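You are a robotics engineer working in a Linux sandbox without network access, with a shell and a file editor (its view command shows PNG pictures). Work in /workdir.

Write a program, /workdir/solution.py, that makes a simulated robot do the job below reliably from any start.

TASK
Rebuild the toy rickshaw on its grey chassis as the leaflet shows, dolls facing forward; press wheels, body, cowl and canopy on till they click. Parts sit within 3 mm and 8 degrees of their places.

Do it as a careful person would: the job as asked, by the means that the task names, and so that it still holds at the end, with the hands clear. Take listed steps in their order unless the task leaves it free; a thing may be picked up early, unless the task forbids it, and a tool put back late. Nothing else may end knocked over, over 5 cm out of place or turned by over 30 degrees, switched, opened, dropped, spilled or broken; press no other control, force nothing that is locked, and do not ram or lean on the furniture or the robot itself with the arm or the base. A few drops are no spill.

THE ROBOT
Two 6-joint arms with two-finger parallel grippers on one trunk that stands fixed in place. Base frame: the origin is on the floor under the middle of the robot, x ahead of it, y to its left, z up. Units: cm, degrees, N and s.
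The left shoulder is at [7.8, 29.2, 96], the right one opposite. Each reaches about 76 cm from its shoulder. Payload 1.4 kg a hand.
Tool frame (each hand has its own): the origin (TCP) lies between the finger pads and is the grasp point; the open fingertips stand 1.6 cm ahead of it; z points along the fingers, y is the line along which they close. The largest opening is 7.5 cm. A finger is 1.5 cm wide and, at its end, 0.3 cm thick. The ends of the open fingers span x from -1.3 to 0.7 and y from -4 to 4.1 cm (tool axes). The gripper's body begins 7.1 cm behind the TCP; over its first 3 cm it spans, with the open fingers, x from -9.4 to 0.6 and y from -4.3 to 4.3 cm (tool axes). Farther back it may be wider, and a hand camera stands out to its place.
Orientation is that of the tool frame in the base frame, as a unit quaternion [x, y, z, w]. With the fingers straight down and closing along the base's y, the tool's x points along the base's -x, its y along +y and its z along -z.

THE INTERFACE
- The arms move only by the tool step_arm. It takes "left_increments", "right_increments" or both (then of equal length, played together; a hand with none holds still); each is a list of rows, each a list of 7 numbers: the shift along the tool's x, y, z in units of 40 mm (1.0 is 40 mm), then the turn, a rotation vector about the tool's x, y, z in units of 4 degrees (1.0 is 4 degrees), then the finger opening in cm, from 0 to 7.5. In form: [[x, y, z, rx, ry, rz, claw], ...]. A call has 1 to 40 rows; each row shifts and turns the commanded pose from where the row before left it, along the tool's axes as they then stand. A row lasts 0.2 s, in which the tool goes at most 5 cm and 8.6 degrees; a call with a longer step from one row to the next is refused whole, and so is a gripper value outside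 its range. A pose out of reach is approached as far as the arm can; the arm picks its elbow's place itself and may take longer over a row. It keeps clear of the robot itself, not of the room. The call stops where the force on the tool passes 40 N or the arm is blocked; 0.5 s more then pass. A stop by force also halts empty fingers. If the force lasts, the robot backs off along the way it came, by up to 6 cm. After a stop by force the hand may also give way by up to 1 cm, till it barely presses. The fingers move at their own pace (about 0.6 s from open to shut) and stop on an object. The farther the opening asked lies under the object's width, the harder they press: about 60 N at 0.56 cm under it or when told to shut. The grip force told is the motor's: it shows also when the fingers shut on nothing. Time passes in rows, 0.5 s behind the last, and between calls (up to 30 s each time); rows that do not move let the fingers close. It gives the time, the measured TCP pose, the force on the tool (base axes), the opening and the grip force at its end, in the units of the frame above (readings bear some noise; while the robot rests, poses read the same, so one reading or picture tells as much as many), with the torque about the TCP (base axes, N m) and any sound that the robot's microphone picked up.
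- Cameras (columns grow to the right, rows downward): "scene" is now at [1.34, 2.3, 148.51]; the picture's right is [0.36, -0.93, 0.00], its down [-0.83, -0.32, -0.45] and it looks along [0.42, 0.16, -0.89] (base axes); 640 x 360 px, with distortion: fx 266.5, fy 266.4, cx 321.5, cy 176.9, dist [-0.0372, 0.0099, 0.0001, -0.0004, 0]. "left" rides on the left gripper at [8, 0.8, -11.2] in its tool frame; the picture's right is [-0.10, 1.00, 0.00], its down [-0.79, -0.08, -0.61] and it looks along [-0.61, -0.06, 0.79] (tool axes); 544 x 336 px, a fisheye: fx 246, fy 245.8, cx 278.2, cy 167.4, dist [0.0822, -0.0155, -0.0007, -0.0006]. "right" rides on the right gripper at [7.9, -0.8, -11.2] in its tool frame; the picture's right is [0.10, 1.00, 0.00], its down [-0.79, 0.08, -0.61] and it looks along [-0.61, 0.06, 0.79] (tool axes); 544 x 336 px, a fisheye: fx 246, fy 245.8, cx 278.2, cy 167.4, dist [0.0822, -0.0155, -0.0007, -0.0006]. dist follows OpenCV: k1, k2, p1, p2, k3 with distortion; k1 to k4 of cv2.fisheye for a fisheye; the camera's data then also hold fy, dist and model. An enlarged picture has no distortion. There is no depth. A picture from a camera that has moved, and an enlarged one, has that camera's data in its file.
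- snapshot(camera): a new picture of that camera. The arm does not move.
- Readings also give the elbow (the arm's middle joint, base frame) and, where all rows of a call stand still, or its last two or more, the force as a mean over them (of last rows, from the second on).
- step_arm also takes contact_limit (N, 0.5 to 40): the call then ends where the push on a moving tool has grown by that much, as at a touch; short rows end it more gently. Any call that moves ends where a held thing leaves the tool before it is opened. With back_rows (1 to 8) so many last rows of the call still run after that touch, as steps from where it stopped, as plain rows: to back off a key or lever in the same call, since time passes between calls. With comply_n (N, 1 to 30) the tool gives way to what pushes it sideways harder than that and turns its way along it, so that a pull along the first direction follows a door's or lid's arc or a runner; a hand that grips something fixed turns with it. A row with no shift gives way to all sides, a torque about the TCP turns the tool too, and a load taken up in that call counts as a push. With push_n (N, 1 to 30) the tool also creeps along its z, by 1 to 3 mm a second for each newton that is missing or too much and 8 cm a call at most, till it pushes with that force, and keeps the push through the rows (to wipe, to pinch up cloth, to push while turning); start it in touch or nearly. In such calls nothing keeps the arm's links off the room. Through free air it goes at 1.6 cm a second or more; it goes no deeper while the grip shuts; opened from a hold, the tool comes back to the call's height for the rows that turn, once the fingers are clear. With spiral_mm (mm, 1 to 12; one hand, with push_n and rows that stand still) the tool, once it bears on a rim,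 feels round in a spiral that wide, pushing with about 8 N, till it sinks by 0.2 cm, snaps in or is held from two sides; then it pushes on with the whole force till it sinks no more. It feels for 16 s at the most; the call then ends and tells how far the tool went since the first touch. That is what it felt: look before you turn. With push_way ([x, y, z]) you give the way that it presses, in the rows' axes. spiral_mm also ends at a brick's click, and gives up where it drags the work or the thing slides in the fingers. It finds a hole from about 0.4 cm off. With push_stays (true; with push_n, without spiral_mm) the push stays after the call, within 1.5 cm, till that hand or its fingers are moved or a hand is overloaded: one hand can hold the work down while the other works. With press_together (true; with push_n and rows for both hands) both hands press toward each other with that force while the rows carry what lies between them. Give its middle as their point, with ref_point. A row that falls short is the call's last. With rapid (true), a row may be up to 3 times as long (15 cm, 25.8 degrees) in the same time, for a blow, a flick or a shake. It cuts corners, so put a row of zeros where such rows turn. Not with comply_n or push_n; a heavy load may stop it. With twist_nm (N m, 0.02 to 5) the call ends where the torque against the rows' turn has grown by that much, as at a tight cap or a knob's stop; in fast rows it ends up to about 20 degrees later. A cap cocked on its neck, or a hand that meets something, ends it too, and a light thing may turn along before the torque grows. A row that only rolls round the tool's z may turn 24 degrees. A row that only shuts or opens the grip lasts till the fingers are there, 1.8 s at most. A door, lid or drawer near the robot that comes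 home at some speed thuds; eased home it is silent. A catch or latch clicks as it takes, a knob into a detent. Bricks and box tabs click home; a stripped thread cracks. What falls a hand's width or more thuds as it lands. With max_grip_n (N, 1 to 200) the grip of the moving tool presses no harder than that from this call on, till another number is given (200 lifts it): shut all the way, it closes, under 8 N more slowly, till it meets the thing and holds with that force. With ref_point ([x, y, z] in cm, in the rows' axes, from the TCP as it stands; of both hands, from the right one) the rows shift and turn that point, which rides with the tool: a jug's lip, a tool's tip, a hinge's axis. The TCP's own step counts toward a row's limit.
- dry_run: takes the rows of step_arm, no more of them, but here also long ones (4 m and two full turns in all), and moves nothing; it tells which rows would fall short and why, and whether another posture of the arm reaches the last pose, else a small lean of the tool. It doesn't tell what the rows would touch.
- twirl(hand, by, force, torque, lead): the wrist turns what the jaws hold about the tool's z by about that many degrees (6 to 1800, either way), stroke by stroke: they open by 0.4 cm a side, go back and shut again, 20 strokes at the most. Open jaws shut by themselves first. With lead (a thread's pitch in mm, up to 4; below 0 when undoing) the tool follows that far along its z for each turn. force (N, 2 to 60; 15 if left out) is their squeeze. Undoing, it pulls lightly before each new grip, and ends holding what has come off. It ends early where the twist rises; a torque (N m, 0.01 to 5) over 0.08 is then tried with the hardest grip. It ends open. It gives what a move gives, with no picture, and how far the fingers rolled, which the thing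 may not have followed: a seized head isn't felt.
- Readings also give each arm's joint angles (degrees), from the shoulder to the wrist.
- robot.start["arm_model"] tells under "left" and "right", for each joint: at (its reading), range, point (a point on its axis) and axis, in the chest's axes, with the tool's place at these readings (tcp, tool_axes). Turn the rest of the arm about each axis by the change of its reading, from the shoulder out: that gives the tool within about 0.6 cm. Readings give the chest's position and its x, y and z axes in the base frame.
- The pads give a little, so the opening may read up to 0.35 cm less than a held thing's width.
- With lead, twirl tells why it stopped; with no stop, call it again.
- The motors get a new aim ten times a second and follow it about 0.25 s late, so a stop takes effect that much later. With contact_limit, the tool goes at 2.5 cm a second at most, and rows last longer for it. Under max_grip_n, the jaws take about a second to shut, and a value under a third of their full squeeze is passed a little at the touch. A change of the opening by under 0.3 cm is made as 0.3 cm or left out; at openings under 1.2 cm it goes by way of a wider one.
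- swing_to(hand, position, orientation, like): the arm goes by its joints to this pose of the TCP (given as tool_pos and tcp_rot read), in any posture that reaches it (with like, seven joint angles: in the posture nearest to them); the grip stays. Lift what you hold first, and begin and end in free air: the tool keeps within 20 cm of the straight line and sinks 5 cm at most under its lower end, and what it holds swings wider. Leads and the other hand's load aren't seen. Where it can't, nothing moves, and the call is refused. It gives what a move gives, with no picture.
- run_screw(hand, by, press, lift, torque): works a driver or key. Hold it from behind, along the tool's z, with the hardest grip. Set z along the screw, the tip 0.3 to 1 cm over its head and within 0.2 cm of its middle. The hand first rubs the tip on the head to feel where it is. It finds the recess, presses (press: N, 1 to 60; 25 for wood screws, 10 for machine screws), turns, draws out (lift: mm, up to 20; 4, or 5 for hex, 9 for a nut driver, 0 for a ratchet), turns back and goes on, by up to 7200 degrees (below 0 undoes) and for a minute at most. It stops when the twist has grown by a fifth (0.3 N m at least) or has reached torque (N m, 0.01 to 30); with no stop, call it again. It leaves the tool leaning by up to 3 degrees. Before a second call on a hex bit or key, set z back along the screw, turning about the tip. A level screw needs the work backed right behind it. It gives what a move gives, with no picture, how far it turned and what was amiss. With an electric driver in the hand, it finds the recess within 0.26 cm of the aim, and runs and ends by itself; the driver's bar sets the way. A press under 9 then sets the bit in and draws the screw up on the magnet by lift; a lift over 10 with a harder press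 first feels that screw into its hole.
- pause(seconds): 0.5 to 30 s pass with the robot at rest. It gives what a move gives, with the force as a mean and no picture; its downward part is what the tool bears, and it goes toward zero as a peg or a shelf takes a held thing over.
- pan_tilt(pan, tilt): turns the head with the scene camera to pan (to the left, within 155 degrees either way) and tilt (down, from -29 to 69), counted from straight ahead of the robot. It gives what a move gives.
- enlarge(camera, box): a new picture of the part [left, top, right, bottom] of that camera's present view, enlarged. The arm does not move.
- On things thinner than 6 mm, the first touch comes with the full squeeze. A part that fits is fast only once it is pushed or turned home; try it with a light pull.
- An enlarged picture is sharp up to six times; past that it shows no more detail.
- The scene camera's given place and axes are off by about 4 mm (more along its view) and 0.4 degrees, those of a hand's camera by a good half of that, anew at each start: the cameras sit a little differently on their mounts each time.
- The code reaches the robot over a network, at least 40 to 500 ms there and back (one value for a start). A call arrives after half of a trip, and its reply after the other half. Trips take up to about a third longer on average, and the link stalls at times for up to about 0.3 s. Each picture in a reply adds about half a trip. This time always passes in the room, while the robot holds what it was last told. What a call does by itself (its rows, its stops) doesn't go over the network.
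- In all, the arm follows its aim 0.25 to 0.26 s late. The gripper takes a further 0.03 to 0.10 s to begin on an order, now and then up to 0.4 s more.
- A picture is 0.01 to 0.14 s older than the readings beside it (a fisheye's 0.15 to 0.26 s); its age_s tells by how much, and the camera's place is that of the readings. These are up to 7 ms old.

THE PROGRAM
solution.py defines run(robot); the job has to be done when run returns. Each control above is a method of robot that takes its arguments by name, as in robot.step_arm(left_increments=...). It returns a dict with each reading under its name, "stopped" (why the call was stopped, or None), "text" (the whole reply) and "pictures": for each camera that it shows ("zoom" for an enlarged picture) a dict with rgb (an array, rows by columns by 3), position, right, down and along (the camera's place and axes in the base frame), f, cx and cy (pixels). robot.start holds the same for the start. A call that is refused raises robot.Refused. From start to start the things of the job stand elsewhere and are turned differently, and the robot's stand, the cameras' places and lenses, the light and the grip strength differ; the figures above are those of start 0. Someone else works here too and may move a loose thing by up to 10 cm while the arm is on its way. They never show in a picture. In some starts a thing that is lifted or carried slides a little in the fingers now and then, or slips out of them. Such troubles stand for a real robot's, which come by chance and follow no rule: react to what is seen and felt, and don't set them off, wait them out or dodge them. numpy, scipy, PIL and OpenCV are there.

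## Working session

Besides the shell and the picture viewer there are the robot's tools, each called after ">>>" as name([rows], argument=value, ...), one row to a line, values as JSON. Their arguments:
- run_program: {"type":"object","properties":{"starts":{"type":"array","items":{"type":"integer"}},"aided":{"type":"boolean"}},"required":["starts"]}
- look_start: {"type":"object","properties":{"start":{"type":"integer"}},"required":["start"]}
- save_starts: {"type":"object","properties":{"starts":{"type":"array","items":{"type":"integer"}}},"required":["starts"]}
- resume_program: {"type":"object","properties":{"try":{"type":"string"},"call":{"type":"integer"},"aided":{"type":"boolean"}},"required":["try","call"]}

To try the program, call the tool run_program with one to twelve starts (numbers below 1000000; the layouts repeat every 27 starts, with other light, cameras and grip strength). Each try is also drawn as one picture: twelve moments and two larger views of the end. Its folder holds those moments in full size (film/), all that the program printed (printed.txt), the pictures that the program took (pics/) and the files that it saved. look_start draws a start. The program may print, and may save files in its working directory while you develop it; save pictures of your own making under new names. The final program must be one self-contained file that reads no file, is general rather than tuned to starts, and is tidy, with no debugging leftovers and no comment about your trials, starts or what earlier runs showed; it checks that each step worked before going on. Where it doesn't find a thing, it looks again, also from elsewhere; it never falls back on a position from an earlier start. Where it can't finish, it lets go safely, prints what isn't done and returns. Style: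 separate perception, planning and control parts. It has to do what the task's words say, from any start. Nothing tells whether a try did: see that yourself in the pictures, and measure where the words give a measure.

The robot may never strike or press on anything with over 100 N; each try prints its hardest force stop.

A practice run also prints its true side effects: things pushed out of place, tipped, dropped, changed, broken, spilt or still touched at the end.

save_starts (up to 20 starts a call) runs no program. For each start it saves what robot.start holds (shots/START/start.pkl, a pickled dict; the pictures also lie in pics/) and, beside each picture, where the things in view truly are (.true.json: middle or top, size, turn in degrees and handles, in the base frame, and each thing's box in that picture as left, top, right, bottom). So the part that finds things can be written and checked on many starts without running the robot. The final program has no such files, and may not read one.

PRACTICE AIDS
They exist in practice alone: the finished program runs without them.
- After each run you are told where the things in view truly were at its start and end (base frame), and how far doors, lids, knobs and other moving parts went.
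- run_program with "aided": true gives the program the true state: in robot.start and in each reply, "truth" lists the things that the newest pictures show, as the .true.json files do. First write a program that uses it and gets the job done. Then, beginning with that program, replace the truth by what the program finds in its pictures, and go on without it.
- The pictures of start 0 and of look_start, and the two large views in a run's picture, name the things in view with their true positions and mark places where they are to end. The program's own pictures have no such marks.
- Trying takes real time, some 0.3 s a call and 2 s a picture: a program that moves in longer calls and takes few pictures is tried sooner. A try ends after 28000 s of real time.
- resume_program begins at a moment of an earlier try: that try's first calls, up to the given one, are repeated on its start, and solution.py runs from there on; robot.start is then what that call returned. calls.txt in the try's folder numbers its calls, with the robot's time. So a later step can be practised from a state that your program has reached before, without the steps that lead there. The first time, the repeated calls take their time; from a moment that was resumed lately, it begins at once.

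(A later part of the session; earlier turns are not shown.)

```bash
cd /workdir && cat src/steps.py
```

```text
from collections import namedtuple
import numpy as np
from geo import *
from rig import *
from plan import *
from eyes import *

UNREAD_GIVE = 0.05  # cm by which two hands that push on each other yield for each newton, unknown to their motors
UNREAD_STRAIN = 0.08  # the share of a wrist's strain that bends it unknown to its motors
MOST_STRAIN = 10.8  # cm that a command may lie beyond the tool
YIELDING = 0.05  # cm by which a pressing hand gives way in one step for each newton from the side
NEAR_VIEWS, FAR_VIEWS = (18, 23, 29, 36, 44), (44, 38, 50, 30)  # cm from a camera to what it sees, the best first
NOSE_DOWN = turn("y", 2.1)  # how a part is held to be let go over its seat, so that its front hardly falls


class Seat(namedtuple("Seat", "carrier local depths clicks lead fall bear via flank top",
                      defaults=[False, 0, -1, 0, (), None, None])):
    """A part's place on another thing. It goes in along its own -z and may touch at the given depths before home.
    Down to the last of them it is led so far ahead along the carrier's x, to pass clear of what stands behind it.
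    Where a push would shake other parts, it is let go when it has no more than so far to fall;
    a part that would bounce is let go while the hand bears down on it by so far.
    Where the fit is too tight to be hit, it is edged in to the last depth by way of some poses,
    or it is let go there, nudged at its flank till it sinks in, and pressed on its top."""

    @property
    def pose(self):
        return self.carrier.pose @ self.local

    def above(self, height, aside=(0, 0), led=True):
        return self.carrier.pose @ shift(self.lead * led) @ self.local @ shift(*aside, height)

    def in_sight(self, thing):
        """The point and the radius of a picture that shows a part on its way in."""
        return apply(self.pose, thing.shape.middle * [1, 1, 0.5] + 0.5 * UP), max(thing.shape.reach + 1.5, 5)

    def offset(self, thing):
        """By how many cm and degrees a thing is off this place."""
        nearest = thing.shape.nearest_alike(self.pose, thing.pose)
        return norm(apply(nearest, thing.shape.middle) - thing.middle), angle_between(nearest, thing.pose)

    def spin(self, thing):
        """By how many degrees a thing is turned about this place's axis."""
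        return wrap(heading((inv(self.pose) @ thing.pose)[:3, 0]), 360 / thing.shape.alike)

    def bears(self, thing):
        """Whether a thing stands in this place, however it is turned about its axis."""
        upright = angle_to(self.pose[:3, 2], thing.pose[:3, 2]) < 5.5
        return thing.found and thing.parent is self.carrier and self.offset(thing)[0] < 0.24 and upright

    def holds(self, thing, degrees):
        return self.bears(thing) and self.offset(thing)[1] < degrees


class Worker:
    """What the hands can do with a thing."""

    def __init__(self, rig, eyes):
        self.rig, self.eyes = rig, eyes

    def go(self, hand, goal, still=0, together=False):
        """Moves a hand through the room. Unless they work together, the other one makes way if it has to."""
        width, room, mate = max(hand.width, hand.claw), Room(hand), self.rig.other(hand)
        arrived = arm_spheres(hand, goal, hand.solve(goal)[0], width, room.load)
        to_load = 9 if mate.load is None else mate.load.shape.gap(mate.load.pose, arrived, 9)
        hindered = min(gap_between(arrived, room.mate), to_load) < self.rig.berth - 0.5
        for berth in (self.rig.berth, 9):
            route = Room(hand).route(goal, width, berth) if together or not hindered else None
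            if route is None and not together:
                self.make_way(mate, arrived)
                route = Room(hand).route(goal, width, berth)
            route = route or Room(hand).route(goal, width, 3)
            if route is None:
                self.get_free(hand)
                route = Room(hand).route(goal, width, 1.5, 0.6)
            if route is None:
                raise Trouble(f"the {hand.side} hand has no free way")
            if not hand.move(*route, cm=3 if hand.load else 4, still=still):
                return
        self.rig.disturbed = True
        raise Trouble(f"the {hand.side} hand was stopped on its way")

    def get_free(self, hand):
        """Eases a hand out of a tight place."""
        way = Room(hand).way_out(hand.width)
        if way:
            hand.move(*way, cm=1)

    def make_way(self, hand, spheres):
        self.get_free(hand)
        outward = np.sign(hand.chain.base[1]) * hand.chain.signs[0]
        room = Room(hand)
        goals = [hand.chain.pose(room.raised(hand.joints + [outward * swing, 0, 0, 0, 0, 0], height))
                 for swing in (15, 30, 45) for height in (1, 6, 14)]
        for goal in [*(goals if hand.load else []), self.parking(hand), *goals]:
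            own = arm_spheres(hand, goal, hand.solve(goal)[0], hand.width, room.load)
            if gap_between(own, spheres) > self.rig.berth and room.gaps(goal, hand.width, room.load) > 1.5:
                route = room.route(goal, hand.width) or room.route(goal, hand.width, 3)
                if route:
                    hand.move(*route)
                    return

    def parking(self, hand):
        x, y, _ = hand.chain.base
        return shift(x + 20, y + 5 * np.sign(y), self.rig.level + 24) @ turn("y", 180)

    def view(self, hand, point, wish, distances=NEAR_VIEWS, keep_off=None):
        """Brings a hand's camera to where it sees a point, clear also of some spheres; tells whether it could."""
        room, later = Room(hand), Room(hand)
        if keep_off is not None:
            later.mate = np.vstack([later.mate, keep_off])
        for berth in (self.rig.berth, 3.5):
            for goal, _ in zip(viewpoints(hand, point, wish, distances, later, berth), range(4)):
                route = room.route(goal, max(hand.width, hand.claw), berth)
                if route and not hand.move(*route, still=3):
                    return True
        return False

    def watch(self, hand, tools, point, points, screens):
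        """Has the other hand look at a point from across the sight of one that is to work there at some poses,
        and so that screens hide few of some points."""
        own = unit((point - apply(tools[0], hand.camera.local[:3, 3])) * [1, 1, 0])
        working = np.vstack(arm_spheres(hand, tools, hand.solve(tools)[0], hand.width + SPARE, hand.load_spheres()))

        def wish(sights):
            return 5 * ((sights @ own) ** 2 + sights[:, 2] ** 2) + 6 * hidden(points, sights, screens)

        self.view(self.rig.other(hand), point, wish, keep_off=working)

    def rise(self, hand, height=11):
        """Lifts a hand that is down among the things."""
        room = Room(hand)
        lack = height - room.heights(hand.tool.pose, hand.width)
        if lack > 1:
            route = room.route(hand.chain.pose(room.raised(hand.joints, lack)), hand.width, 1.5)
            hand.move(*(route or [hand.tool.pose]))

    def back_off(self, hand, distance=3.5):
        hand.move(hand.tool.pose @ shift(z=-distance), cm=1.5, still=3)

    def hover(self, thing, step):
        """The grasp, drawn back till the fingers are well clear of the thing."""
        backs = step.grasp @ pose(np.outer(-np.arange(3, 8.0), UP))
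        clear = thing.shape.gap(np.eye(4), hand_spheres(backs, step.hand.claw)) > 1.2
        return backs[np.argmax(clear) if clear.any() else -1]

    def neighbours(self, thing, within):
        return [other for other in self.rig.things if other.found and other is not thing and not other.holder
                and other.shape.reach < 10 and norm(other.middle - thing.middle) < within]

    def take(self, thing, step):
        hand = step.hand
        thing.failures.append((hand, step.grasp))
        hand.claw = min(7.5, step.width + 2.4)
        self.go(hand, thing.pose @ self.hover(thing, step), still=3)
        radius = max(thing.shape.reach + 1.5, 5)
        seen = self.eyes.measure(hand, [thing, *self.neighbours(thing, radius + 1)], radius=radius)[0]
        if seen is False:
            thing.failures.pop()
            thing.found = False
            raise Trouble(f"the {thing.name} is not where it was")
        goal = thing.pose @ step.grasp
        blocked = Room(hand, thing.members).gaps(goal, step.width + TIGHT, table=False) < -0.1
        if blocked or not seen or hand.solve(goal)[1] < 1:
            return
        self.close_in(thing, step)
        thing.attach(hand.tool)
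        step = self.allow_for_roll(thing, step)
        thing.loosen(spread((0.08, 0.12, 0.05), 2, step.grasp))
        self.know_pinch(thing, step)
        thing.failures.pop()
        hand.move(shift(z=2.5) @ hand.tool.pose, cm=1.2, still=3)
        self.check_hold(thing)

    def close_in(self, thing, step):
        """From hovering to a grip that has the width of the pinch."""
        hand = step.hand
        hand.claw = opening = Room(hand, thing.members, alone=True).opening(thing.pose @ step.grasp, step.width)
        hand.move(thing.pose @ step.grasp @ shift(z=-2), cm=2, still=3, contact_limit=10)
        self.eyes.measure(hand, [thing])
        goal = thing.pose @ step.grasp
        hand.creep(goal, 0.1, 5)
        if hand.miss(goal) < 0.35:
            hand.grip(0)
            hand.gripped = hand.width
            if abs(hand.width + PAD_GIVE - step.width) < 0.22:
                return
            hand.grip(opening)
        self.back_off(hand, 4.5)
        thing.loosen(spread(0.4, 6, pose(thing.shape.middle)))
        thing.found = bool(thing.holder) or len(thing.failures) % 2 == 1
        raise Trouble(f"the {thing.name} was not gripped as planned")

    def allow_for_roll(self, thing, step):
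        """A bar that is pinched aslant rolls till its flats meet the pads; gives the step with the grasp as it ends."""
        closing, pivot = step.grasp[:3, 1], pose(apply(step.grasp, 1.2 * UP))
        if thing.shape.round or np.abs(closing).max() > 0.99:
            return step
        roll = pivot @ pose(axes=rot(np.cross(unit(closing * (np.abs(closing) > 0.7)), closing))) @ inv(pivot)
        thing.reframe(roll)
        thing.loosen(spread(0.15, 4, pivot))
        return step._replace(grasp=inv(roll) @ step.grasp)

    def know_pinch(self, thing, step):
        """The pads have centred the thing between them and turned it square."""
        now = inv(thing.local)
        miss = pose_twist(inv(step.grasp) @ now)
        square = step.grasp @ twist_pose(miss * [1, 0, 1, 0, 1, 0])
        if thing.shape.round:
            axial = pose(square[:3, 3], frame_along(UP, square[:3, 1]))
            self.rig.belief.tell(step.hand.tool, thing, inv(square) @ axial, (1, 0.04, 1), (1, 20, 20), axial)
        else:
            self.rig.belief.tell(step.hand.tool, thing, np.eye(4), (1, 0.04, 1), (1, 20, 1.5), square)

    def check_hold(self, thing):
        """Measures a thing in the hand; if it can't be made out there, it is put down to be sought anew."""
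        picture = thing.holder.picture(thing.middle, thing.shape.reach + 1.5)
        seen = self.eyes.take_in(picture, thing.holder, thing)
        if seen is None:
            thing.loosen(thing.play(0.3, 6))
        elif not seen and not self.eyes.find_swung(picture, thing):
            self.let_down(thing)
            raise Trouble(f"the {thing.name} was not held as it should be")

    def let_down(self, thing):
        """Lowers a thing over a free spot till it touches, however it is held, and lets go of it."""
        hand, heights = thing.holder, np.arange(2 * thing.shape.reach + 1, 0.2, -0.4)
        spot = dropping_spot(hand, thing)
        if spot is None:
            raise Trouble(f"there is no room for the {thing.name}")
        self.go(hand, shift(z=heights[0]) @ spot, still=3)
        for height in heights[1:]:
            if not hand.creep(shift(z=height) @ spot, 0.25, 2):
                break
        thing.attach(self.rig.table)
        thing.found = False
        hand.grip(hand.width + 1.5)
        self.back_off(hand, 6)

    def put(self, thing, step):
        hand = step.hand
        self.go(hand, shift(z=2.5) @ step.place @ inv(thing.local), still=3)
        self.may_have_slid(thing)
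        self.check_hold(thing)
        goal = step.place @ inv(thing.local)
        if not hand.creep(shift(z=0.4) @ goal, 0.2, 2) and hand.miss(goal) > 0.65:
            hand.move(shift(z=4) @ hand.tool.pose, cm=1.5)
            self.rig.disturbed = True
            raise Trouble(f"something lies where the {thing.name} was to be put")
        free = hand.force
        for _ in range(6):
            aim = hand.aim
            self.rig.drive({hand: hand.steps_to_aim(shift(z=-0.15) @ aim)})
            if (hand.force - free)[2] > 2:
                break
        self.release(thing, self.rig.table, aim)
        thing.loosen(spread((0.1, 0.1, 0.05), 2, thing.upright_frame()))
        if self.eyes.measure(hand, [thing])[0] is False:
            thing.found = False
            raise Trouble(f"the {thing.name} is not where it was put")

    def may_have_slid(self, thing):
        thing.loosen(thing.play(0.06, 1.5))

    def release(self, thing, onto, aim):
        hand = thing.holder
        self.rig.drive({hand: hand.steps_to_aim(aim)})
        thing.attach(onto)
        hand.grip(Room(hand, thing.members, alone=True).opening(hand.tool.pose, hand.width + PAD_GIVE))
        self.back_off(hand)

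    def hand_over(self, thing, step):
        giver, taker = thing.holder, step.hand
        self.go(giver, step.place @ inv(thing.local), still=1)
        self.may_have_slid(thing)
        self.check_hold(thing)
        taker.claw = min(7.5, step.width + 2.0)
        thing.failures.append((taker, step.grasp))
        self.go(taker, thing.pose @ self.hover(thing, step), still=3, together=True)
        for hand in (taker, giver):
            self.eyes.measure(hand, [thing, self.rig.other(hand).tool], radius=thing.shape.reach + 3)
        self.close_in(thing, step)
        thing.failures.pop()
        thing.attach(taker.tool)
        giver.grip(giver.width + 0.8)
        self.back_off(giver, 4.5)
        thing.loosen(spread(0.1, 2.5, step.grasp))
        self.check_hold(thing)

    def bring(self, thing, purpose):
        """Gets a thing into a hand, held as a purpose needs it. Grasps that lead round in circles count as failed."""
        for count in range(12):
            if not thing.found:
                raise Trouble(f"the {thing.name} is not found")
            hands = [hand for hand in self.rig.hands if hand.load in (None, thing)]
            step = Ways(self.rig, thing, purpose, hands).next_step()
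            if step is None:
                break
            if step.kind == "keep":
                return step.hand
            {"take": self.take, "put": self.put, "pass": self.hand_over}[step.kind](thing, step)
            if step.kind == "put":
                thing.failures += [(step.hand, step.grasp)] * (count // 2)
        return None
< truncated lines 304-305 >
... lay(self, thing, choices):
        """Puts a thing down at the best of some places; tells whether there was a way.
        Each choice holds places at which the thing lies alike, and their costs."""
        places = np.concatenate([places for places, _ in choices])

        def costs(hand, grasps):
            return np.vstack([visit_costs(hand, thing.shape, grasps, some) + extra[:, None] for some, extra in choices])

        hand = self.bring(thing, lambda hand, grasps: costs(hand, grasps).min(0))
        if hand:
            held = present_grasp(thing)
            widths = held.width.repeat(len(places))
            left = Room(hand, alone=True).crowding(costs(hand, held)[:, 0], places @ held.pose, widths)
            if np.isfinite(left.min()):
                self.put(thing, Step("put", hand, held.pose[0], held.width[0], places[left.argmin()]))
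                return True
        return False

    def set_aside(self, thing):
        """Puts a thing down on a free spot away from where it is, in whichever steady way it can, and best upright."""
        choices = []
        for rest, steadiness in thing.shape.rests:
            places, costs = free_places(self.rig, thing, rest @ inv(thing.free_spin())) if steadiness >= 8 else ([], [])
            if len(places):
                near = norm(apply(places, thing.shape.middle) - thing.middle) < 12
                choices.append((places, costs + 6 * near + penalty(steadiness, 18, 8) + 3 * (rest[2, 2] < 0.9)))
        if not (choices and self.lay(thing, choices)):
            raise Trouble(f"the {thing.name} can't be put aside")

    def hindrance(self, thing, purpose):
        """A thing in a hand, or one of the loose ones nearby without which there would be a way."""
        for hand in self.rig.hands:
            if hand.load not in (None, thing):
                return hand.load
        loose = [other for other in self.neighbours(thing, 16) if other.members == [other] and other.shape.pinches
                 and (other.parent is self.rig.table or isinstance(thing.parent, Thing))]
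        loose.sort(key=lambda other: norm(other.middle - thing.middle))
        for others in [[other] for other in loose] + [loose[:count + 1] for count in range(1, len(loose))]:
            for other in others:
                other.found = False
            step = Ways(self.rig, thing, purpose, self.rig.hands).next_step()
            for other in others:
                other.found = True
            if step:
                return others[-1]
        return None

    def fetch(self, thing, purpose):
        """Like `bring`, but what hinders is first put aside if there is no other way."""
        for _ in range(4):
            hand = self.bring(thing, purpose)
            hindrance = None if hand else self.hindrance(thing, purpose)
            if hindrance is None:
                break
            mounted = isinstance(hindrance.parent, Thing)
            self.set_aside(hindrance)
            if mounted:
                raise Trouble(f"the {hindrance.name} had to come off to free the {thing.name}")
        if hand is None:
            if thing.holder:
                self.let_down(thing)
            thing.found = False
            raise Trouble(f"no grasp of the {thing.name} will do")
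        return hand

    def look_at_seat(self, hand, thing, seat):
        """Measures a part at its seat with both cameras; tells whether one saw it, and what carries it is there."""
        carriers = self.carriers(seat)
        seen = [self.eyes.measure(who, [*carriers, thing], *seat.in_sight(thing))
                for who in (hand, self.rig.other(hand))]
        missed = [carrier for carrier, own, other in zip(carriers, *seen) if own is other is False]
        for carrier in set(missed) & set(carriers[1:]):
            carrier.found = False
        return any(each[-1] for each in seen) and not missed

    @staticmethod
    def carriers(seat):
        carrier = seat.carrier
        return [carrier.parent, carrier] if isinstance(carrier.parent, Thing) else [carrier]

    def line_up(self, thing, seat, aim):
        """From hovering over its seat, brings a thing to just short of its last touch, guided by both cameras.
        Tells whether it came there freely."""
        hand = thing.holder

        def look():
            if not self.look_at_seat(hand, thing, seat):
                hand.move(seat.above(seat.depths[0] + 2.5) @ inv(thing.local), cm=1.5, still=3)
                thing.loosen(thing.play(0.6, 15))
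                raise Trouble(f"the {thing.name} is not seen at its place")

        self.may_have_slid(thing)
        look()
        for depth in seat.depths:
            edgewise = len(seat.via) and depth == seat.depths[-1]
            near = seat.above(depth + 0.35, aim) @ inv(thing.local)
            if not (self.edge_in(thing, seat) if edgewise else hand.creep(near, 0.2, 2)):
                return False
            for _ in range(3):
                look()
                goal = seat.above(depth + 0.15, aim, depth > seat.depths[-1]) @ inv(thing.local)
                aside = norm(((goal - hand.tool.pose)[:3, 3] @ seat.pose[:3, :3])[:2])
                if not hand.creep(goal, 0.055):
                    return False
                if aside < 0.15:
                    break
        return True

    def edge_in(self, thing, seat):
        """Lets one side of a part in first and leans it on the vehicle, which gives way, till the other follows."""
        hand, free = thing.holder, thing.holder.force
        stopped = hand.move(*(seat.pose @ seat.via @ inv(thing.local)), cm=0.12, degrees=1.5, still=2, contact_limit=14)
        self.jostled(seat, 0.25)
        return not stopped and (hand.force - free)[2] < 4.5

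    def jostled(self, seat, cm):
        """The vehicle may have been pushed by so much at a seat."""
        base = self.carriers(seat)[0]
        base.loosen(spread((cm, cm, 0.03), (0.3, 0.3, 0.6 + 5 * cm), inv(base.pose) @ seat.pose))

    def push_home(self, hand, grasp, seat, aim, misses):
        """Pushes along the seat's axis in small steps and eases off again; tells whether the part went home.
        The hand steers against the give of its arm, unless the other one holds the carrier: then that one does.
        Where the part bears on the rim is added to `misses`."""
        holder, rig, depth = seat.carrier.holder, self.rig, seat.depths[-1]
        axis, free, clicks, across = seat.pose[:3, 2], hand.force, rig.clicks, np.zeros(3)
        slack = {who: inv(who.tool.read) @ who.aim for who in (hand, holder) if who}
        anchor, home, push, strain, touches = holder and holder.tool.pose, False, 0, np.zeros(6), []
        deepest = height = (inv(seat.pose) @ hand.tool.pose @ inv(grasp))[2, 3]
        for _ in range(40):
            astray = pose_twist(inv(hand.tool.pose) @ seat.above(height, aim, led=False) @ grasp)
            steering = 1.2 if across.any() else 0.65 * (not holder or push < 2 and height > depth - 0.2)
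            advance = (0.3 if push > 8 else 0.2) / (1 + across @ across / 12)
            onward = pose(YIELDING * across - advance * axis) @ hand.aim @ twist_pose(steering * astray)
            moves = {hand: hand.steps_to_aim(onward)}
            if holder:
                lag = pose_twist(inv(holder.tool.pose) @ anchor) + UNREAD_STRAIN * strain
                moves[holder] = holder.steps_to_aim(holder.aim @ twist_pose(lag * (2 if push > 2.5 else 1)), 3)
            stopped = rig.drive(moves)
            push, (*aside, height) = (hand.force - free) @ axis, (inv(seat.pose) @ hand.tool.pose @ inv(grasp))[:3, 3]
            across = (hand.force - free - push * axis) * (seat.clicks and not holder and push > 3)
            if holder:
                height += UNREAD_GIVE * push
                strain = pose_twist(inv(holder.tool.read @ slack[holder]) @ holder.aim)
            deepest = min(deepest, height)
            entered, deep = deepest < depth - 0.25, deepest < max(0.3, 0.5 * depth)
            if push > 1.5 and not entered:
                touches.append(aside)
            bottomed = height < seat.fall or deep and push > (3 if height < 0.08 else 9)
            home = rig.clicks > clicks if seat.clicks else bottomed
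            most = 33 if deep else 12 if entered else 6.5
            if home or stopped or norm(strain[:3]) > MOST_STRAIN or push > most:
                break
        self.ease_off(slack, lambda: (hand.force - free) @ axis < 0)
        misses += touches[:1]
        return home

    def ease_off(self, slack, is_eased):
        """Takes the commanded poses of some hands back, by stages, to the slack that they have without a load."""
        ends = {hand: hand.tool.read @ rest for hand, rest in slack.items()}
        for stages in range(int(max(norm((hand.aim - end)[:3, 3]) for hand, end in ends.items()) / 2.5) + 1, 0, -1):
            self.rig.drive({hand: hand.steps_to_aim(blend(hand.aim, end, 1 / stages)) for hand, end in ends.items()})
            if is_eased():
                break

    def withdraw(self, thing, seat):
        entered = (inv(seat.pose) @ thing.pose)[2, 3] < seat.depths[-1] + 0.1
        way = [seat.above(seat.depths[-1] + 0.6, led=False), seat.above(seat.depths[0] + 0.9)]
        thing.holder.move(*(way[0 if entered else 1:] @ inv(thing.local)), cm=1, still=3)
        thing.loosen(thing.play(0.05, 4))
        self.jostled(seat, 0.1)

    def insert(self, thing, seat):
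        """Brings a held thing into its seat and lets go of it."""
        hand, rig, misses = thing.holder, self.rig, []
        self.go(hand, seat.above(seat.depths[0] + 1.6) @ inv(thing.local), still=3, together=True)
        clicks, pops, cramps = rig.clicks, rig.pops, rig.cramps

        def has_clicked():
            """Only against the other hand can the part itself be pulled off again."""
            return rig.clicks - clicks > (rig.pops - pops) * bool(seat.carrier.holder)

        for _ in range(8):
            aim = likeliest_aim(misses)
            home = self.line_up(thing, seat, aim) and self.push_home(hand, inv(thing.local), seat, aim, misses)
            if has_clicked() if seat.clicks else home:
                self.release(thing, seat.carrier, pose(-seat.bear * seat.pose[:3, 2]) @ hand.aim)
                self.jostled(seat, 0.08)
                if seat.clicks and not has_clicked():
                    thing.attach(rig.table)
                    thing.found = False
                    raise Trouble(f"the {thing.name} came off again")
                return
            self.withdraw(thing, seat)
            if hand.solve(seat.above(0) @ inv(thing.local))[1] < 1:
                raise Trouble(f"the place of the {thing.name} has moved out of reach")
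            if rig.cramps > cramps and not seat.carrier.holder:
                raise Trouble("the arms are too near each other")
        thing.failures.append((hand, inv(thing.local)))
        raise Trouble(f"the {thing.name} does not go home")

    def drop_in(self, thing, seat):
        """Lets a part go on the rim of its seat and nudges it with the open fingers till it sinks in."""
        hand, feet = thing.holder, thing.shape.corners[thing.shape.corners[:, 2] < 0.01]
        self.go(hand, seat.above(seat.depths[0] + 1.6) @ inv(thing.local), still=3, together=True)
        if not self.line_up(thing, seat._replace(local=seat.local @ NOSE_DOWN), (0.4 * seat.lead, 0)):
            self.withdraw(thing, seat)
            raise Trouble(f"the {thing.name} meets something on its way down")
        flanking, width = pose(seat.flank, inv(thing.local)[:3, :3]) @ shift(z=-1), hand.width
        thing.attach(seat.carrier)
        hand.grip(width + 1.3)
        for nudge in (0.1, 0.15, 0.2, 0.25, None):
            thing.loosen(spread(0.2, (4, 3, 1)))
            self.jostled(seat, 0.03)
            thing.found = self.look_at_seat(hand, thing, seat)
            off = inv(seat.pose) @ thing.pose
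            sunk, roll = apply(off, feet)[:, 2].max() < 0.41, np.degrees(off[2, 1])
            if sunk or abs(roll) < 1.3 or not (thing.found and nudge):
                break
            level = seat.pose @ shift(y=apply(off, seat.flank)[1])
            hand.move(level @ flanking, cm=0.7, still=1)
            hand.move(level @ shift(y=np.sign(roll) * ((hand.width - width) / 2 + nudge)) @ flanking, cm=0.1, still=1)
            hand.move(level @ flanking, cm=0.3, still=2)
        hand.move(shift(z=4) @ hand.tool.pose, cm=1.2, still=3)
        if not (thing.found and sunk and norm(off[:2, 3]) < 0.27):
            raise Trouble(f"the {thing.name} does not sink into its place")

    def press_on(self, hand, thing, seat):
        """Presses a part that lies in its seat home with the fingertips."""
        tips = pose(axes=(inv(seat.pose) @ hand.tool.pose)[:3, :3]) @ shift(*-FINGERTIP)
        top = Seat(seat.carrier, seat.local @ pose(seat.top), (1.0,), True)
        hand.grip(3)
        hand.move(top.above(1.6) @ tips, cm=1.5, still=3)
        home = hand.creep(top.above(0.7) @ tips, 0.15) and self.push_home(hand, tips, top, (0, 0), [])
        hand.move(top.above(3) @ tips, cm=0.7, still=3)
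        self.jostled(seat, 0.3)
        if not home:
            thing.loosen(spread(0.1, 1))
            raise Trouble(f"the {thing.name} does not click")

    def straighten(self, thing, seat, ends, measure):
        """Turns a thing that stands askew in its seat, by pushing with the shut fingertips on one of some points
        at its ends, and rather on an inner one. `measure` finds it anew and tells whether it was seen.
        Tells whether a hand could get at it."""
        spin = seat.spin(thing)
        ways = -np.radians(spin) * np.cross(UP, ends) @ thing.pose[:3, :3].T
        options = [(*poke(hand, thing, apply(thing.pose, end), way), hand, way, norm(end[:2]))
                   for hand in self.rig.hands if hand.load is None for end, way in zip(ends, ways)]
        cost, tool, hand, way, _ = min(options, key=lambda option: option[0] + 4 * option[-1])
        if not np.isfinite(cost):
            return False
        start, hand.claw, pushed = inv(seat.pose) @ tool, 0, 0
        self.go(hand, tool @ shift(z=-4), still=1)
        screens = [(other.shape, other.pose) for other in seat.carrier.members if other is not thing]
        self.watch(hand, np.array([tool, tool @ shift(z=-4)]), thing.middle, thing.surface,
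                   [*screens, (hand.tool.shape, tool)])
        self.look_at_seat(hand, thing, seat)
        free = (hand.creep(seat.pose @ start @ shift(z=-1.5), 0.2) and self.look_at_seat(hand, thing, seat)
                and hand.creep(seat.pose @ start, 0.1))
        while free and pushed < 1 + 0.7 / norm(way) and measure() and seat.spin(thing) * np.sign(spin) > 2.5:
            pushed += 0.75 * seat.spin(thing) / spin
            hand.move(pose(pushed * way) @ seat.pose @ start, cm=0.1, still=2)
        hand.move(seat.pose @ start, cm=0.3, still=1)
        self.back_off(hand, 4)
        return True
```

```bash
cd /workdir && cat src/job.py
```

```text
from collections import Counter
import cv2
import numpy as np
from geo import *
from scout import *

DECK = 1.2
BODY_AT, COWL_AT, CANOPY_AT = shift(3.52, 0, DECK), shift(12.01, 0, DECK), shift(6.33, 0, DECK + 2.7)
WHEELS_AT = [shift(x, side * y, 0.7) @ turn("x", -90 * side)
             for x, y in ((2.82, 2.56), (14.73, 0.42)) for side in (1, -1)]
BODY_VIA = np.array([shift(0, y, z) @ turn("x", roll)
                     for y, z, roll in ((0.3, 1.5, 0), (0.3, 1.25, 7), (-0.15, 1.25, 7), (-0.3, 0.98, 0))])
MOUNTS = dict(  # each part's seat, in the leaflet's order
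    body=Seat("chassis", BODY_AT, (1.35, 0.8), clicks=True, via=BODY_VIA),
    cowl=Seat("chassis", COWL_AT, (0.8,), clicks=True),
    seat=Seat("chassis", shift(8.89, 0, DECK), (0.73,)),
    bench=Seat("chassis", BODY_AT @ shift(-1.24, 0, 0.9), (2.3, 0.6), lead=0.2),
    handlebar=Seat("chassis", COWL_AT @ shift(-0.9, 0, 2.68), (0.98,), bear=0.25),
    driver=Seat("seat", shift(z=1.99), (0.8,), lead=0.25, fall=0.15),
    passenger=Seat("bench", shift(z=1.3), (0.8,), lead=0.3, fall=0.15),
    canopy=Seat("chassis", CANOPY_AT, (2.3, 0.39), clicks=True, lead=-0.25, flank=(-3.2, 0, 4), top=(-2, 0, 5.61)),
    suitcase=Seat("chassis", CANOPY_AT @ shift(-1.75, 0, 5.61), (0.8,), fall=0.2))
SNAP_FORCE = 25  # N that it may take to press a part on
PEGGED = "handlebar", "driver", "passenger"  # the parts that are free to turn in their seats
UNSTEADY = "seat", *PEGGED  # the parts that a jolt may move
BAR_ENDS = np.array([(0, y, 1.51) for y in (-1.85, -1.45, 1.45, 1.85)])
PARTS = dict(chassis=CHASSIS, body=BODY, cowl=COWL, seat=SEAT, bench=BENCH, handlebar=HANDLEBAR, driver=DRIVER,
             passenger=PASSENGER, canopy=CANOPY, suitcase=SUITCASE)
SETBACKS = Trouble, ValueError, IndexError, cv2.error  # also what a picture or a plan with nothing in it may raise


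class Job:
    """Builds the rickshaw in the leaflet's order."""

    def __init__(self, robot):
        self.rig = rig = Rig(robot)
        self.eyes = Eyes(rig)
        self.worker = Worker(rig, self.eyes)
        self.parts = {name: Thing(rig, name, shape) for name, shape in PARTS.items()}
        self.wheels = [Thing(rig, "wheel", WHEEL) for _ in WHEELS_AT]
        self.chassis = self.parts["chassis"]
        self.scout = Scout(rig, self.eyes, self.worker)
        self.stationed = False
        self.meetings = []  # the poses in which a hand has so far tried to press on the present wheel
        self.pieces = {}  # the parts that have clicked on the chassis, with their poses on it
        self.seated = {}  # the parts that were last brought to their seats, and whether they were then seen to sit well

    def steps_left(self, possible=True):
        """What is still to do, in its order: a label, a method and its arguments.
        It is not possible to mount what the canopy covers, nor a wheel on a laden vehicle."""
        covered = list(MOUNTS)[:list(MOUNTS).index("canopy")] if possible and self.is_mounted("canopy") else []
        steps = [("look around", self.look_around)] if self.rig.site is None else []
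        for n, at in enumerate([] if covered or possible and self.chassis.members[1:] else WHEELS_AT):
            if all(norm((at - local)[:3, 3]) > 0.1 for local in self.pieces.values()):
                steps.append((f"mount wheel {n + 1}", self.mount_wheel, at))
        if not self.is_standing():
            steps.append(("stand the chassis on its wheels", self.station))
        for name in MOUNTS:
            if self.is_askew(name):
                steps.append((f"straighten the {name}", self.straighten, self.parts[name]))
            elif not (self.is_mounted(name) or name in covered):
                steps.append((f"mount the {name}", self.mount, name))
        return steps

    def is_standing(self):
        return self.stationed and not self.chassis.holder and self.chassis.pose[2, 2] > 0.95

    def seat_of(self, name):
        return MOUNTS[name]._replace(carrier=self.parts[MOUNTS[name].carrier])

    def is_mounted(self, name):
        thing, seat = self.parts[name], self.seat_of(name)
        degrees = 7 if self.seated.get(thing) and name != "handlebar" else 5.5
        return thing in self.pieces if seat.clicks else seat.holds(thing, degrees)

    def is_askew(self, name):
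        return name == "handlebar" and self.seat_of(name).bears(self.parts[name]) and not self.is_mounted(name)

    def run(self):
        tries, smooth = Counter(), True
        while self.steps_left() or not smooth:
            label = next((label for label, *_ in self.steps_left()), "look the rickshaw over")
            tries[label] += 1
            if tries[label] > 10:
                break
            smooth = self.attempt(label, smooth, tries[label])
        self.finish()

    def attempt(self, label, smooth, count):
        """Does the next step, after a new look if the last one went wrong; tells whether this one went well."""
        try:
            if self.rig.pops and self.pieces and self.chassis.found:
                self.recount()
            if not smooth and self.rig.site is not None:
                thorough, self.rig.disturbed = self.rig.disturbed or count in (3, 5, 8), False
                self.review()
                self.rummage(10)
                self.scout.search(thorough)
                self.rummage(np.inf)
                self.stationed &= count != 4 or norm((self.chassis.middle - self.rig.site[:3, 3])[:2]) < 6
            for _, action, *arguments in self.steps_left()[:1]:
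                action(*arguments)
            self.rig.cramps = 0
            return True
        except SETBACKS as trouble:
            print(f"Trying to {label}: {trouble}")
            return False

    def finish(self):
        """Puts down what is still held, takes the hands away and tells how things stand."""
        left, worker = [label for label, *_ in self.steps_left(possible=False)], self.worker
        for action in (worker.set_aside, worker.let_down, None):
            for hand in self.rig.hands:
                try:
                    if action is None:
                        worker.go(hand, worker.parking(hand))
                    elif hand.load:
                        action(hand.load)
                except SETBACKS as trouble:
                    print(f"Clearing the {hand.side} hand: {trouble}")
        print("Not done: " + ", ".join(left) if left else "The rickshaw is built.")

    def look_around(self):
        for hand in self.rig.hands:
            self.eyes.know_fingers(hand)
        self.scout.survey()
        self.choose_site()

    def choose_site(self):
        """Ranks the places for the vehicle, also by how many parts can be brought there without a new grasp."""
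        places, costs = sites(self.rig, self.chassis)
        if not len(places):
            raise Trouble("there is no free place on the table")
        for name, (carrier, local, *_) in MOUNTS.items():
            thing = self.parts[name]
            if thing.found and thing.parent is self.rig.table and carrier == "chassis":
                spins = turn("z", np.arange(0, 360, 360 / thing.shape.alike))
                seats = places @ shift(-7.5, 0, 1.05) @ local @ spins[:, None]
                costs = costs + carrying_costs(self.rig, thing, seats).min(0)
        order = np.argsort(costs)[:60]
        self.rig.site = places[order[0]]
        return places[order], costs[order]

    def station(self):
        """Stands the vehicle on its wheels where both hands reach it."""
        places, costs = self.choose_site()
        rest = min((rest for rest, _ in self.chassis.shape.rests), key=lambda rest: -rest[2, 2])
        if not self.worker.lay(self.chassis, [(places @ rest, 2 * (costs - costs[0]))]):
            raise Trouble("the chassis can't be stood on its wheels")
        self.rig.site, self.stationed = pose(self.chassis.middle * [1, 1, 0] + self.rig.level * UP), True

    def merge(self, thing, seat):
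        """A part that has clicked on is from now on a piece of the chassis."""
        self.pieces[thing], self.chassis.shape = seat.local, self.chassis.shape.joined([(thing.shape, seat.local)])
        self.rig.things.remove(thing)

    def recount(self):
        """Looks from some sides whether all pieces are still on the chassis; one that is not is a loose part again."""
        rig, eyes, chassis, sums = self.rig, self.eyes, self.chassis, np.zeros((len(self.pieces), 2))
        rolls, play = turn("x", np.arange(-12, 13, 6)), spread(0.5, 3, pose(chassis.shape.middle))
        for hand in [hand for hand in rig.hands if hand is not chassis.holder] * 2:
            picture = self.scout.peer(hand, chassis) and hand.picture(chassis.middle, 10)
            views = [(hand, picture)]
            if picture and (eyes.take_in(picture, hand, chassis) or eyes.find_moved(views, chassis, rolls, play)):
                sums += [eyes.rate(picture, hand, piece.shape, chassis.pose @ at) for piece, at in self.pieces.items()]
        rig.pops, ratings = 0, (sums[:, 0] + 2) / (sums[:, 1] + 2)
        if ratings.min() < 0.5:
            piece = list(self.pieces)[ratings.argmin()]
            piece.place(chassis, self.pieces.pop(piece), spread(2, 20))
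            piece.attach(rig.table)
            piece.found = False
            rig.things.append(piece)
            chassis.shape = CHASSIS.joined((other.shape, at) for other, at in self.pieces.items())
            raise Trouble(f"the {piece.name} has come off")

    def mount_wheel(self, local):
        rig, worker, chassis = self.rig, self.worker, self.chassis
        seat = Seat(chassis, local, (0.8,), True, 0.4 * (abs(local[1, 3]) < 1))
        loose = [wheel for wheel in self.wheels if wheel in rig.things]
        wheel = min(loose, key=lambda wheel: (not wheel.holder, not wheel.found, norm(wheel.middle - rig.site[:3, 3])))
        presser = rig.other(chassis.holder) if chassis.holder else rig.hands[
            distances_out(rig, np.array([wheel.middle for wheel in loose])).sum(1).argmin()]
        holder = rig.other(presser)
        for _ in range(3):
            worker.fetch(chassis, lambda hand, grasps: holding_costs(grasps, local) + (0 if hand is holder else np.inf))
            worker.fetch(wheel, lambda hand, grasps: pressing_costs(grasps) + (0 if hand is presser else np.inf))
            if chassis.holder:
                break
        else:
            raise Trouble("the chassis and a wheel can't be held at once")
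        options = []
        for spin in turn("z", np.arange(0, 360, 30) - heading(inv(wheel.local)[:3, 1])):
            holding, pressing = inv(local @ spin) @ inv(chassis.local), inv(wheel.local)
            gap = gap_between(hand_spheres(pressing, presser.width + 0.8), hand_spheres(holding, holder.width))
            clear = chassis.shape.gap(inv(local @ spin), hand_spheres(pressing, presser.width + TIGHT)) > -0.03
            sides = (holder, holding, holder.width), (presser, shift(z=1) @ pressing, presser.width)
            found = clear and gap > 0.4 and meeting(rig, *sides, 45, 4, SNAP_FORCE)
            if found:
                cost = found[0] + penalty(gap, 1.2, 0.4) + 3 * (local @ spin @ pressing)[0, 1] ** 2
                cost += 3 * sum(angle_between(found[1] @ pressing, tried) < 20 for tried in self.meetings)
                options.append((cost, spin, found[1] @ holding, found[1] @ pressing))
        if not options:
            wheel.failures.append((presser, inv(wheel.local)))
            worker.set_aside(wheel)
            raise Trouble("the hands can't meet")
        _, spin, holding, pressing = min(options, key=lambda option: option[0])
        seat = seat._replace(local=local @ spin)
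        worker.go(holder, holding, still=3)
        worker.may_have_slid(chassis)
        worker.check_hold(chassis)
        pops = rig.pops
        self.meetings.append(pressing)
        worker.insert(wheel, seat)
        rig.pops, self.meetings = pops, []
        self.merge(wheel, seat)

    def mount(self, name):
        worker, thing, seat = self.worker, self.parts[name], self.seat_of(name)
        self.clear_strays(thing)
        seats = [seat._replace(local=seat.local @ turn("z", spin)) for spin in (0, 180)[:thing.shape.alike]]
        if thing.shape.round and thing.found and not thing.holder:
            self.scout.face(thing)
        hand = worker.fetch(thing,
                            lambda who, grasps: np.min([mounting_costs(who, thing, grasps, s) for s in seats], 0))
        self.seated.pop(thing, None)
        seat = min(seats, key=lambda seat: mounting_costs(hand, thing, present_grasp(thing), seat)[0])
        worker.go(hand, seat.above(seat.depths[0] + 2.5) @ inv(thing.local), still=1)
        self.post_watcher(thing, seat)
        self.seated[thing] = False
        if seat.top is None:
            worker.insert(thing, seat)
        else:
            worker.drop_in(thing, seat)
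            self.check_seat(self.parts["handlebar"], [self.rig.other(hand)])
            worker.press_on(hand, thing, seat)
        if seat.clicks:
            self.merge(thing, seat)
        else:
            thing.loosen(spread(0.1, 2, pose(thing.shape.middle)))
            self.rig.belief.tell(seat.carrier, thing, seat.local, (0.04, 0.04, 0.02), (0.7, 0.7, 60))
        if len(self.chassis.members) > 1:
            self.check_seat(self.parts["handlebar"] if seat.clicks else thing, self.rig.hands)

    def clear_strays(self, thing):
        """Puts aside, from the top down, what lies on the vehicle out of its seat; but the last if it is this thing."""
        strays = {each for part in self.chassis.members[1:] for each in part.members
                  if not (self.is_mounted(part.name) or self.is_askew(part.name))}
        for part in sorted(strays, key=lambda part: -part.middle[2]):
            strays.remove(part)
            if strays or part is not thing:
                self.worker.set_aside(part)

    def straighten(self, thing):
        """Turns a part straight in its seat; if no finger gets at it, it is mounted anew."""
        hands, seat = self.rig.hands, self.seat_of(thing.name)
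        if self.worker.straighten(thing, seat, BAR_ENDS, lambda: self.verify(thing, self.views_of(thing, hands), True)):
            self.check_seat(thing, hands)
        elif self.is_mounted("canopy"):
            raise Trouble(f"the {thing.name} can't be reached")
        else:
            self.mount(thing.name)

    def post_watcher(self, thing, seat):
        """Has the free hand look at the seat of a held part, and measures both."""
        hand, depths = thing.holder, seat.depths
        tools = seat.pose @ pose(np.outer([0, depths[0] + 1.6], UP)) @ inv(thing.local)
        points = apply(seat.above(depths[-1]), thing.shape.corners[::1 + len(thing.shape.corners) // 16])
        screens = [(hand.tool.shape, shift(z=depths[-1]) @ tools[0]),
                   *((part.shape, part.pose) for part in self.chassis.members)]
        self.worker.watch(hand, tools, apply(seat.pose, 0.8 * UP), points, screens)
        self.worker.may_have_slid(thing)
        self.worker.check_hold(thing)
        hands = self.rig.other(hand), hand
        if not any(self.eyes.measure(who, self.chassis.members, self.chassis.middle, 10)[0] for who in hands):
            self.chassis.found = False
            raise Trouble("the chassis is not where it was")

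    def views_of(self, thing, hands):
        """The pictures that some hands take of a part's seat, as far as the vehicle is not missed in them."""
        views = [(hand, hand.picture(*self.seat_of(thing.name).in_sight(thing))) for hand in hands]
        return [(hand, picture) for hand, picture in views
                if self.eyes.take_in(picture, hand, self.chassis) is not False]

    def verify(self, part, views, spins):
        """Whether a loose part is at its seat; None if the views don't show it."""
        part.loosen(spread(0.02, (0.5, 0.5, 7 if spins else 1)))
        seen = self.eyes.verify(views, part, spread(0.3, (5, 5, 35 if spins else 5), pose(part.shape.middle)))
        part.found &= seen is not False
        return seen

    def check_seat(self, thing, roamers):
        """Sees whether a loose part sits as it should, and whether the unsteady ones have kept their places.
        If that part or the handlebar is hidden, some hands may roam to see it."""
        bar, views = self.parts["handlebar"], self.views_of(thing, self.rig.hands)
        parts = [thing, *(part for part in self.chassis.members if part.name in UNSTEADY and part is not thing)]
        seen = {part: self.verify(part, views, part in (thing, bar) and part.name in PEGGED) for part in parts}
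        for part in parts:
            for hand in [hand for hand in roamers if hand.load is None and part in (thing, bar)] * 2:
                if seen[part] is None and self.scout.peer(hand, part):
                    seen[part] = self.verify(part, self.views_of(part, [hand]), part is bar)
        self.seated[thing] = self.is_mounted(thing.name)
        for part in parts:
            if not (self.is_mounted(part.name) or self.is_askew(part.name)):
                raise Trouble(f"the {part.name} does not sit right")

    def review(self):
        """Looks from other sides whether parts that went missing at their seats sit in them after all."""
        for name in MOUNTS if self.is_standing() and self.chassis.found else ():
            thing, seat = self.parts[name], self.seat_of(name)
            if not seat.carrier.found:
                thing.found &= thing.parent is not seat.carrier
            elif thing in self.seated and not (thing.found or seat.clicks):
                thing.place(seat.carrier, seat.local, spread(0.04, (0.7, 0.7, 5)))
                thing.found = True
                views = self.views_of(thing, [hand for hand in self.rig.hands if self.scout.peer(hand, thing)])
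                thing.found = bool(self.verify(thing, views, name in PEGGED))

    def rummage(self, within):
        """Seeks on the vehicle the lost parts that were last seen within so many cm of it."""
        if self.is_standing() and self.chassis.found:
            self.scout.rummage(self.chassis, [thing for thing in self.scout.lost if thing.name in MOUNTS
                                              and norm((thing.middle - self.chassis.middle)[:2]) < within])


def holding_costs(grasps, wheel_at):
    """How well grasps of the chassis suit the pressing on of a wheel."""
    tools, costs = grasps.pose, np.full(len(grasps.pose), np.inf)
    fit = np.flatnonzero((np.abs(tools[:, 2, 2]) > 0.8) & (np.abs(tools[:, 1, 1]) > 0.95))
    spheres = hand_spheres(tools[fit], grasps.width[fit])
    gaps = np.min([WHEEL.gap(wheel_at @ shift(z=height), spheres) for height in (0, 1, 2, 3)], 0)
    axle = apply(inv(tools[fit]), wheel_at[:3, 3])
    costs[fit] = (penalty(gaps, 0.8, 0.25) + 2 * penalty(-norm(axle - UP), -2, -4.5) + 2 * (axle[:, 0] < 0)
                  + 12 * (1 - np.abs(tools[fit, 2, 2])))
    return costs


def pressing_costs(grasps):
    """How well grasps of a wheel suit pressing it on: from the spokes' side, with the fingers short of its back."""
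    clear = lowest(hand_spheres(grasps.pose, grasps.width)) > 0.02
    return np.where(clear & (lean(grasps.pose) < 50), (lean(grasps.pose) / 22) ** 2, np.inf)


def carrying_costs(rig, thing, seats):
    """What it costs, beyond the cheapest grasp, to bring a thing straight from where it lies to each seat."""
    grasps, totals, least = grasps_of(thing.shape), [], np.inf
    for hand in rig.hands:
        costs = visit_costs(hand, thing.shape, grasps, thing.pose[None])[0] + grasps.cost
        best = np.argsort(costs)[:40]
        tools = seats[..., None, :, :] @ grasps.pose[best]
        totals.append((costs[best] + reach_cost(hand, tools, shift(z=3) @ tools, tools @ shift(z=-3.5))).min(-1))
        least = min(least, costs.min())
    return np.minimum(np.min(totals, 0) - least, Ways.PUT) if np.isfinite(least) else np.zeros(seats.shape[:-2])


def mounting_costs(hand, thing, grasps, seat):
    """How well grasps suit bringing a part down on its seat."""
    tools = seat.pose @ grasps.pose
    costs = reach_cost(hand, tools, shift(z=seat.depths[0] + 1.6) @ tools, tools @ shift(z=-3.5))
    fair_lean = 45 if not seat.clicks else 25 if seat.top else 12
    costs = np.where(lean(tools) < 80, costs + (lean(tools) / fair_lean) ** 2 + 20 * tools[:, 2, 1] ** 2, np.inf)
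    if seat.top is not None:
        astride = (grasps.width > 5) & (np.abs(grasps.pose[:, 1, 1]) > 0.95) & (lean(tools) < 45)
        later = (seat.pose @ pose(point, grasps.pose[:, :3, :3]) @ shift(*-FINGERTIP)
                 for point in (seat.flank, seat.top + 3 * UP))
        costs = np.where(astride, costs + reach_cost(hand, *later), np.inf)
    return Room(hand, [thing], alone=True).crowding(costs, tools, grasps.width)
```

>>> save_starts(starts=[48,75,318,102])

```text
shots/48: start.pkl, pics/000_scene.true.json, pics/000_right.true.json, pics/000_left.true.json
shots/75: start.pkl, pics/000_scene.true.json, pics/000_right.true.json, pics/000_left.true.json
shots/318: start.pkl, pics/000_scene.true.json, pics/000_right.true.json, pics/000_left.true.json
shots/102: start.pkl, pics/000_scene.true.json, pics/000_right.true.json, pics/000_left.true.json
```

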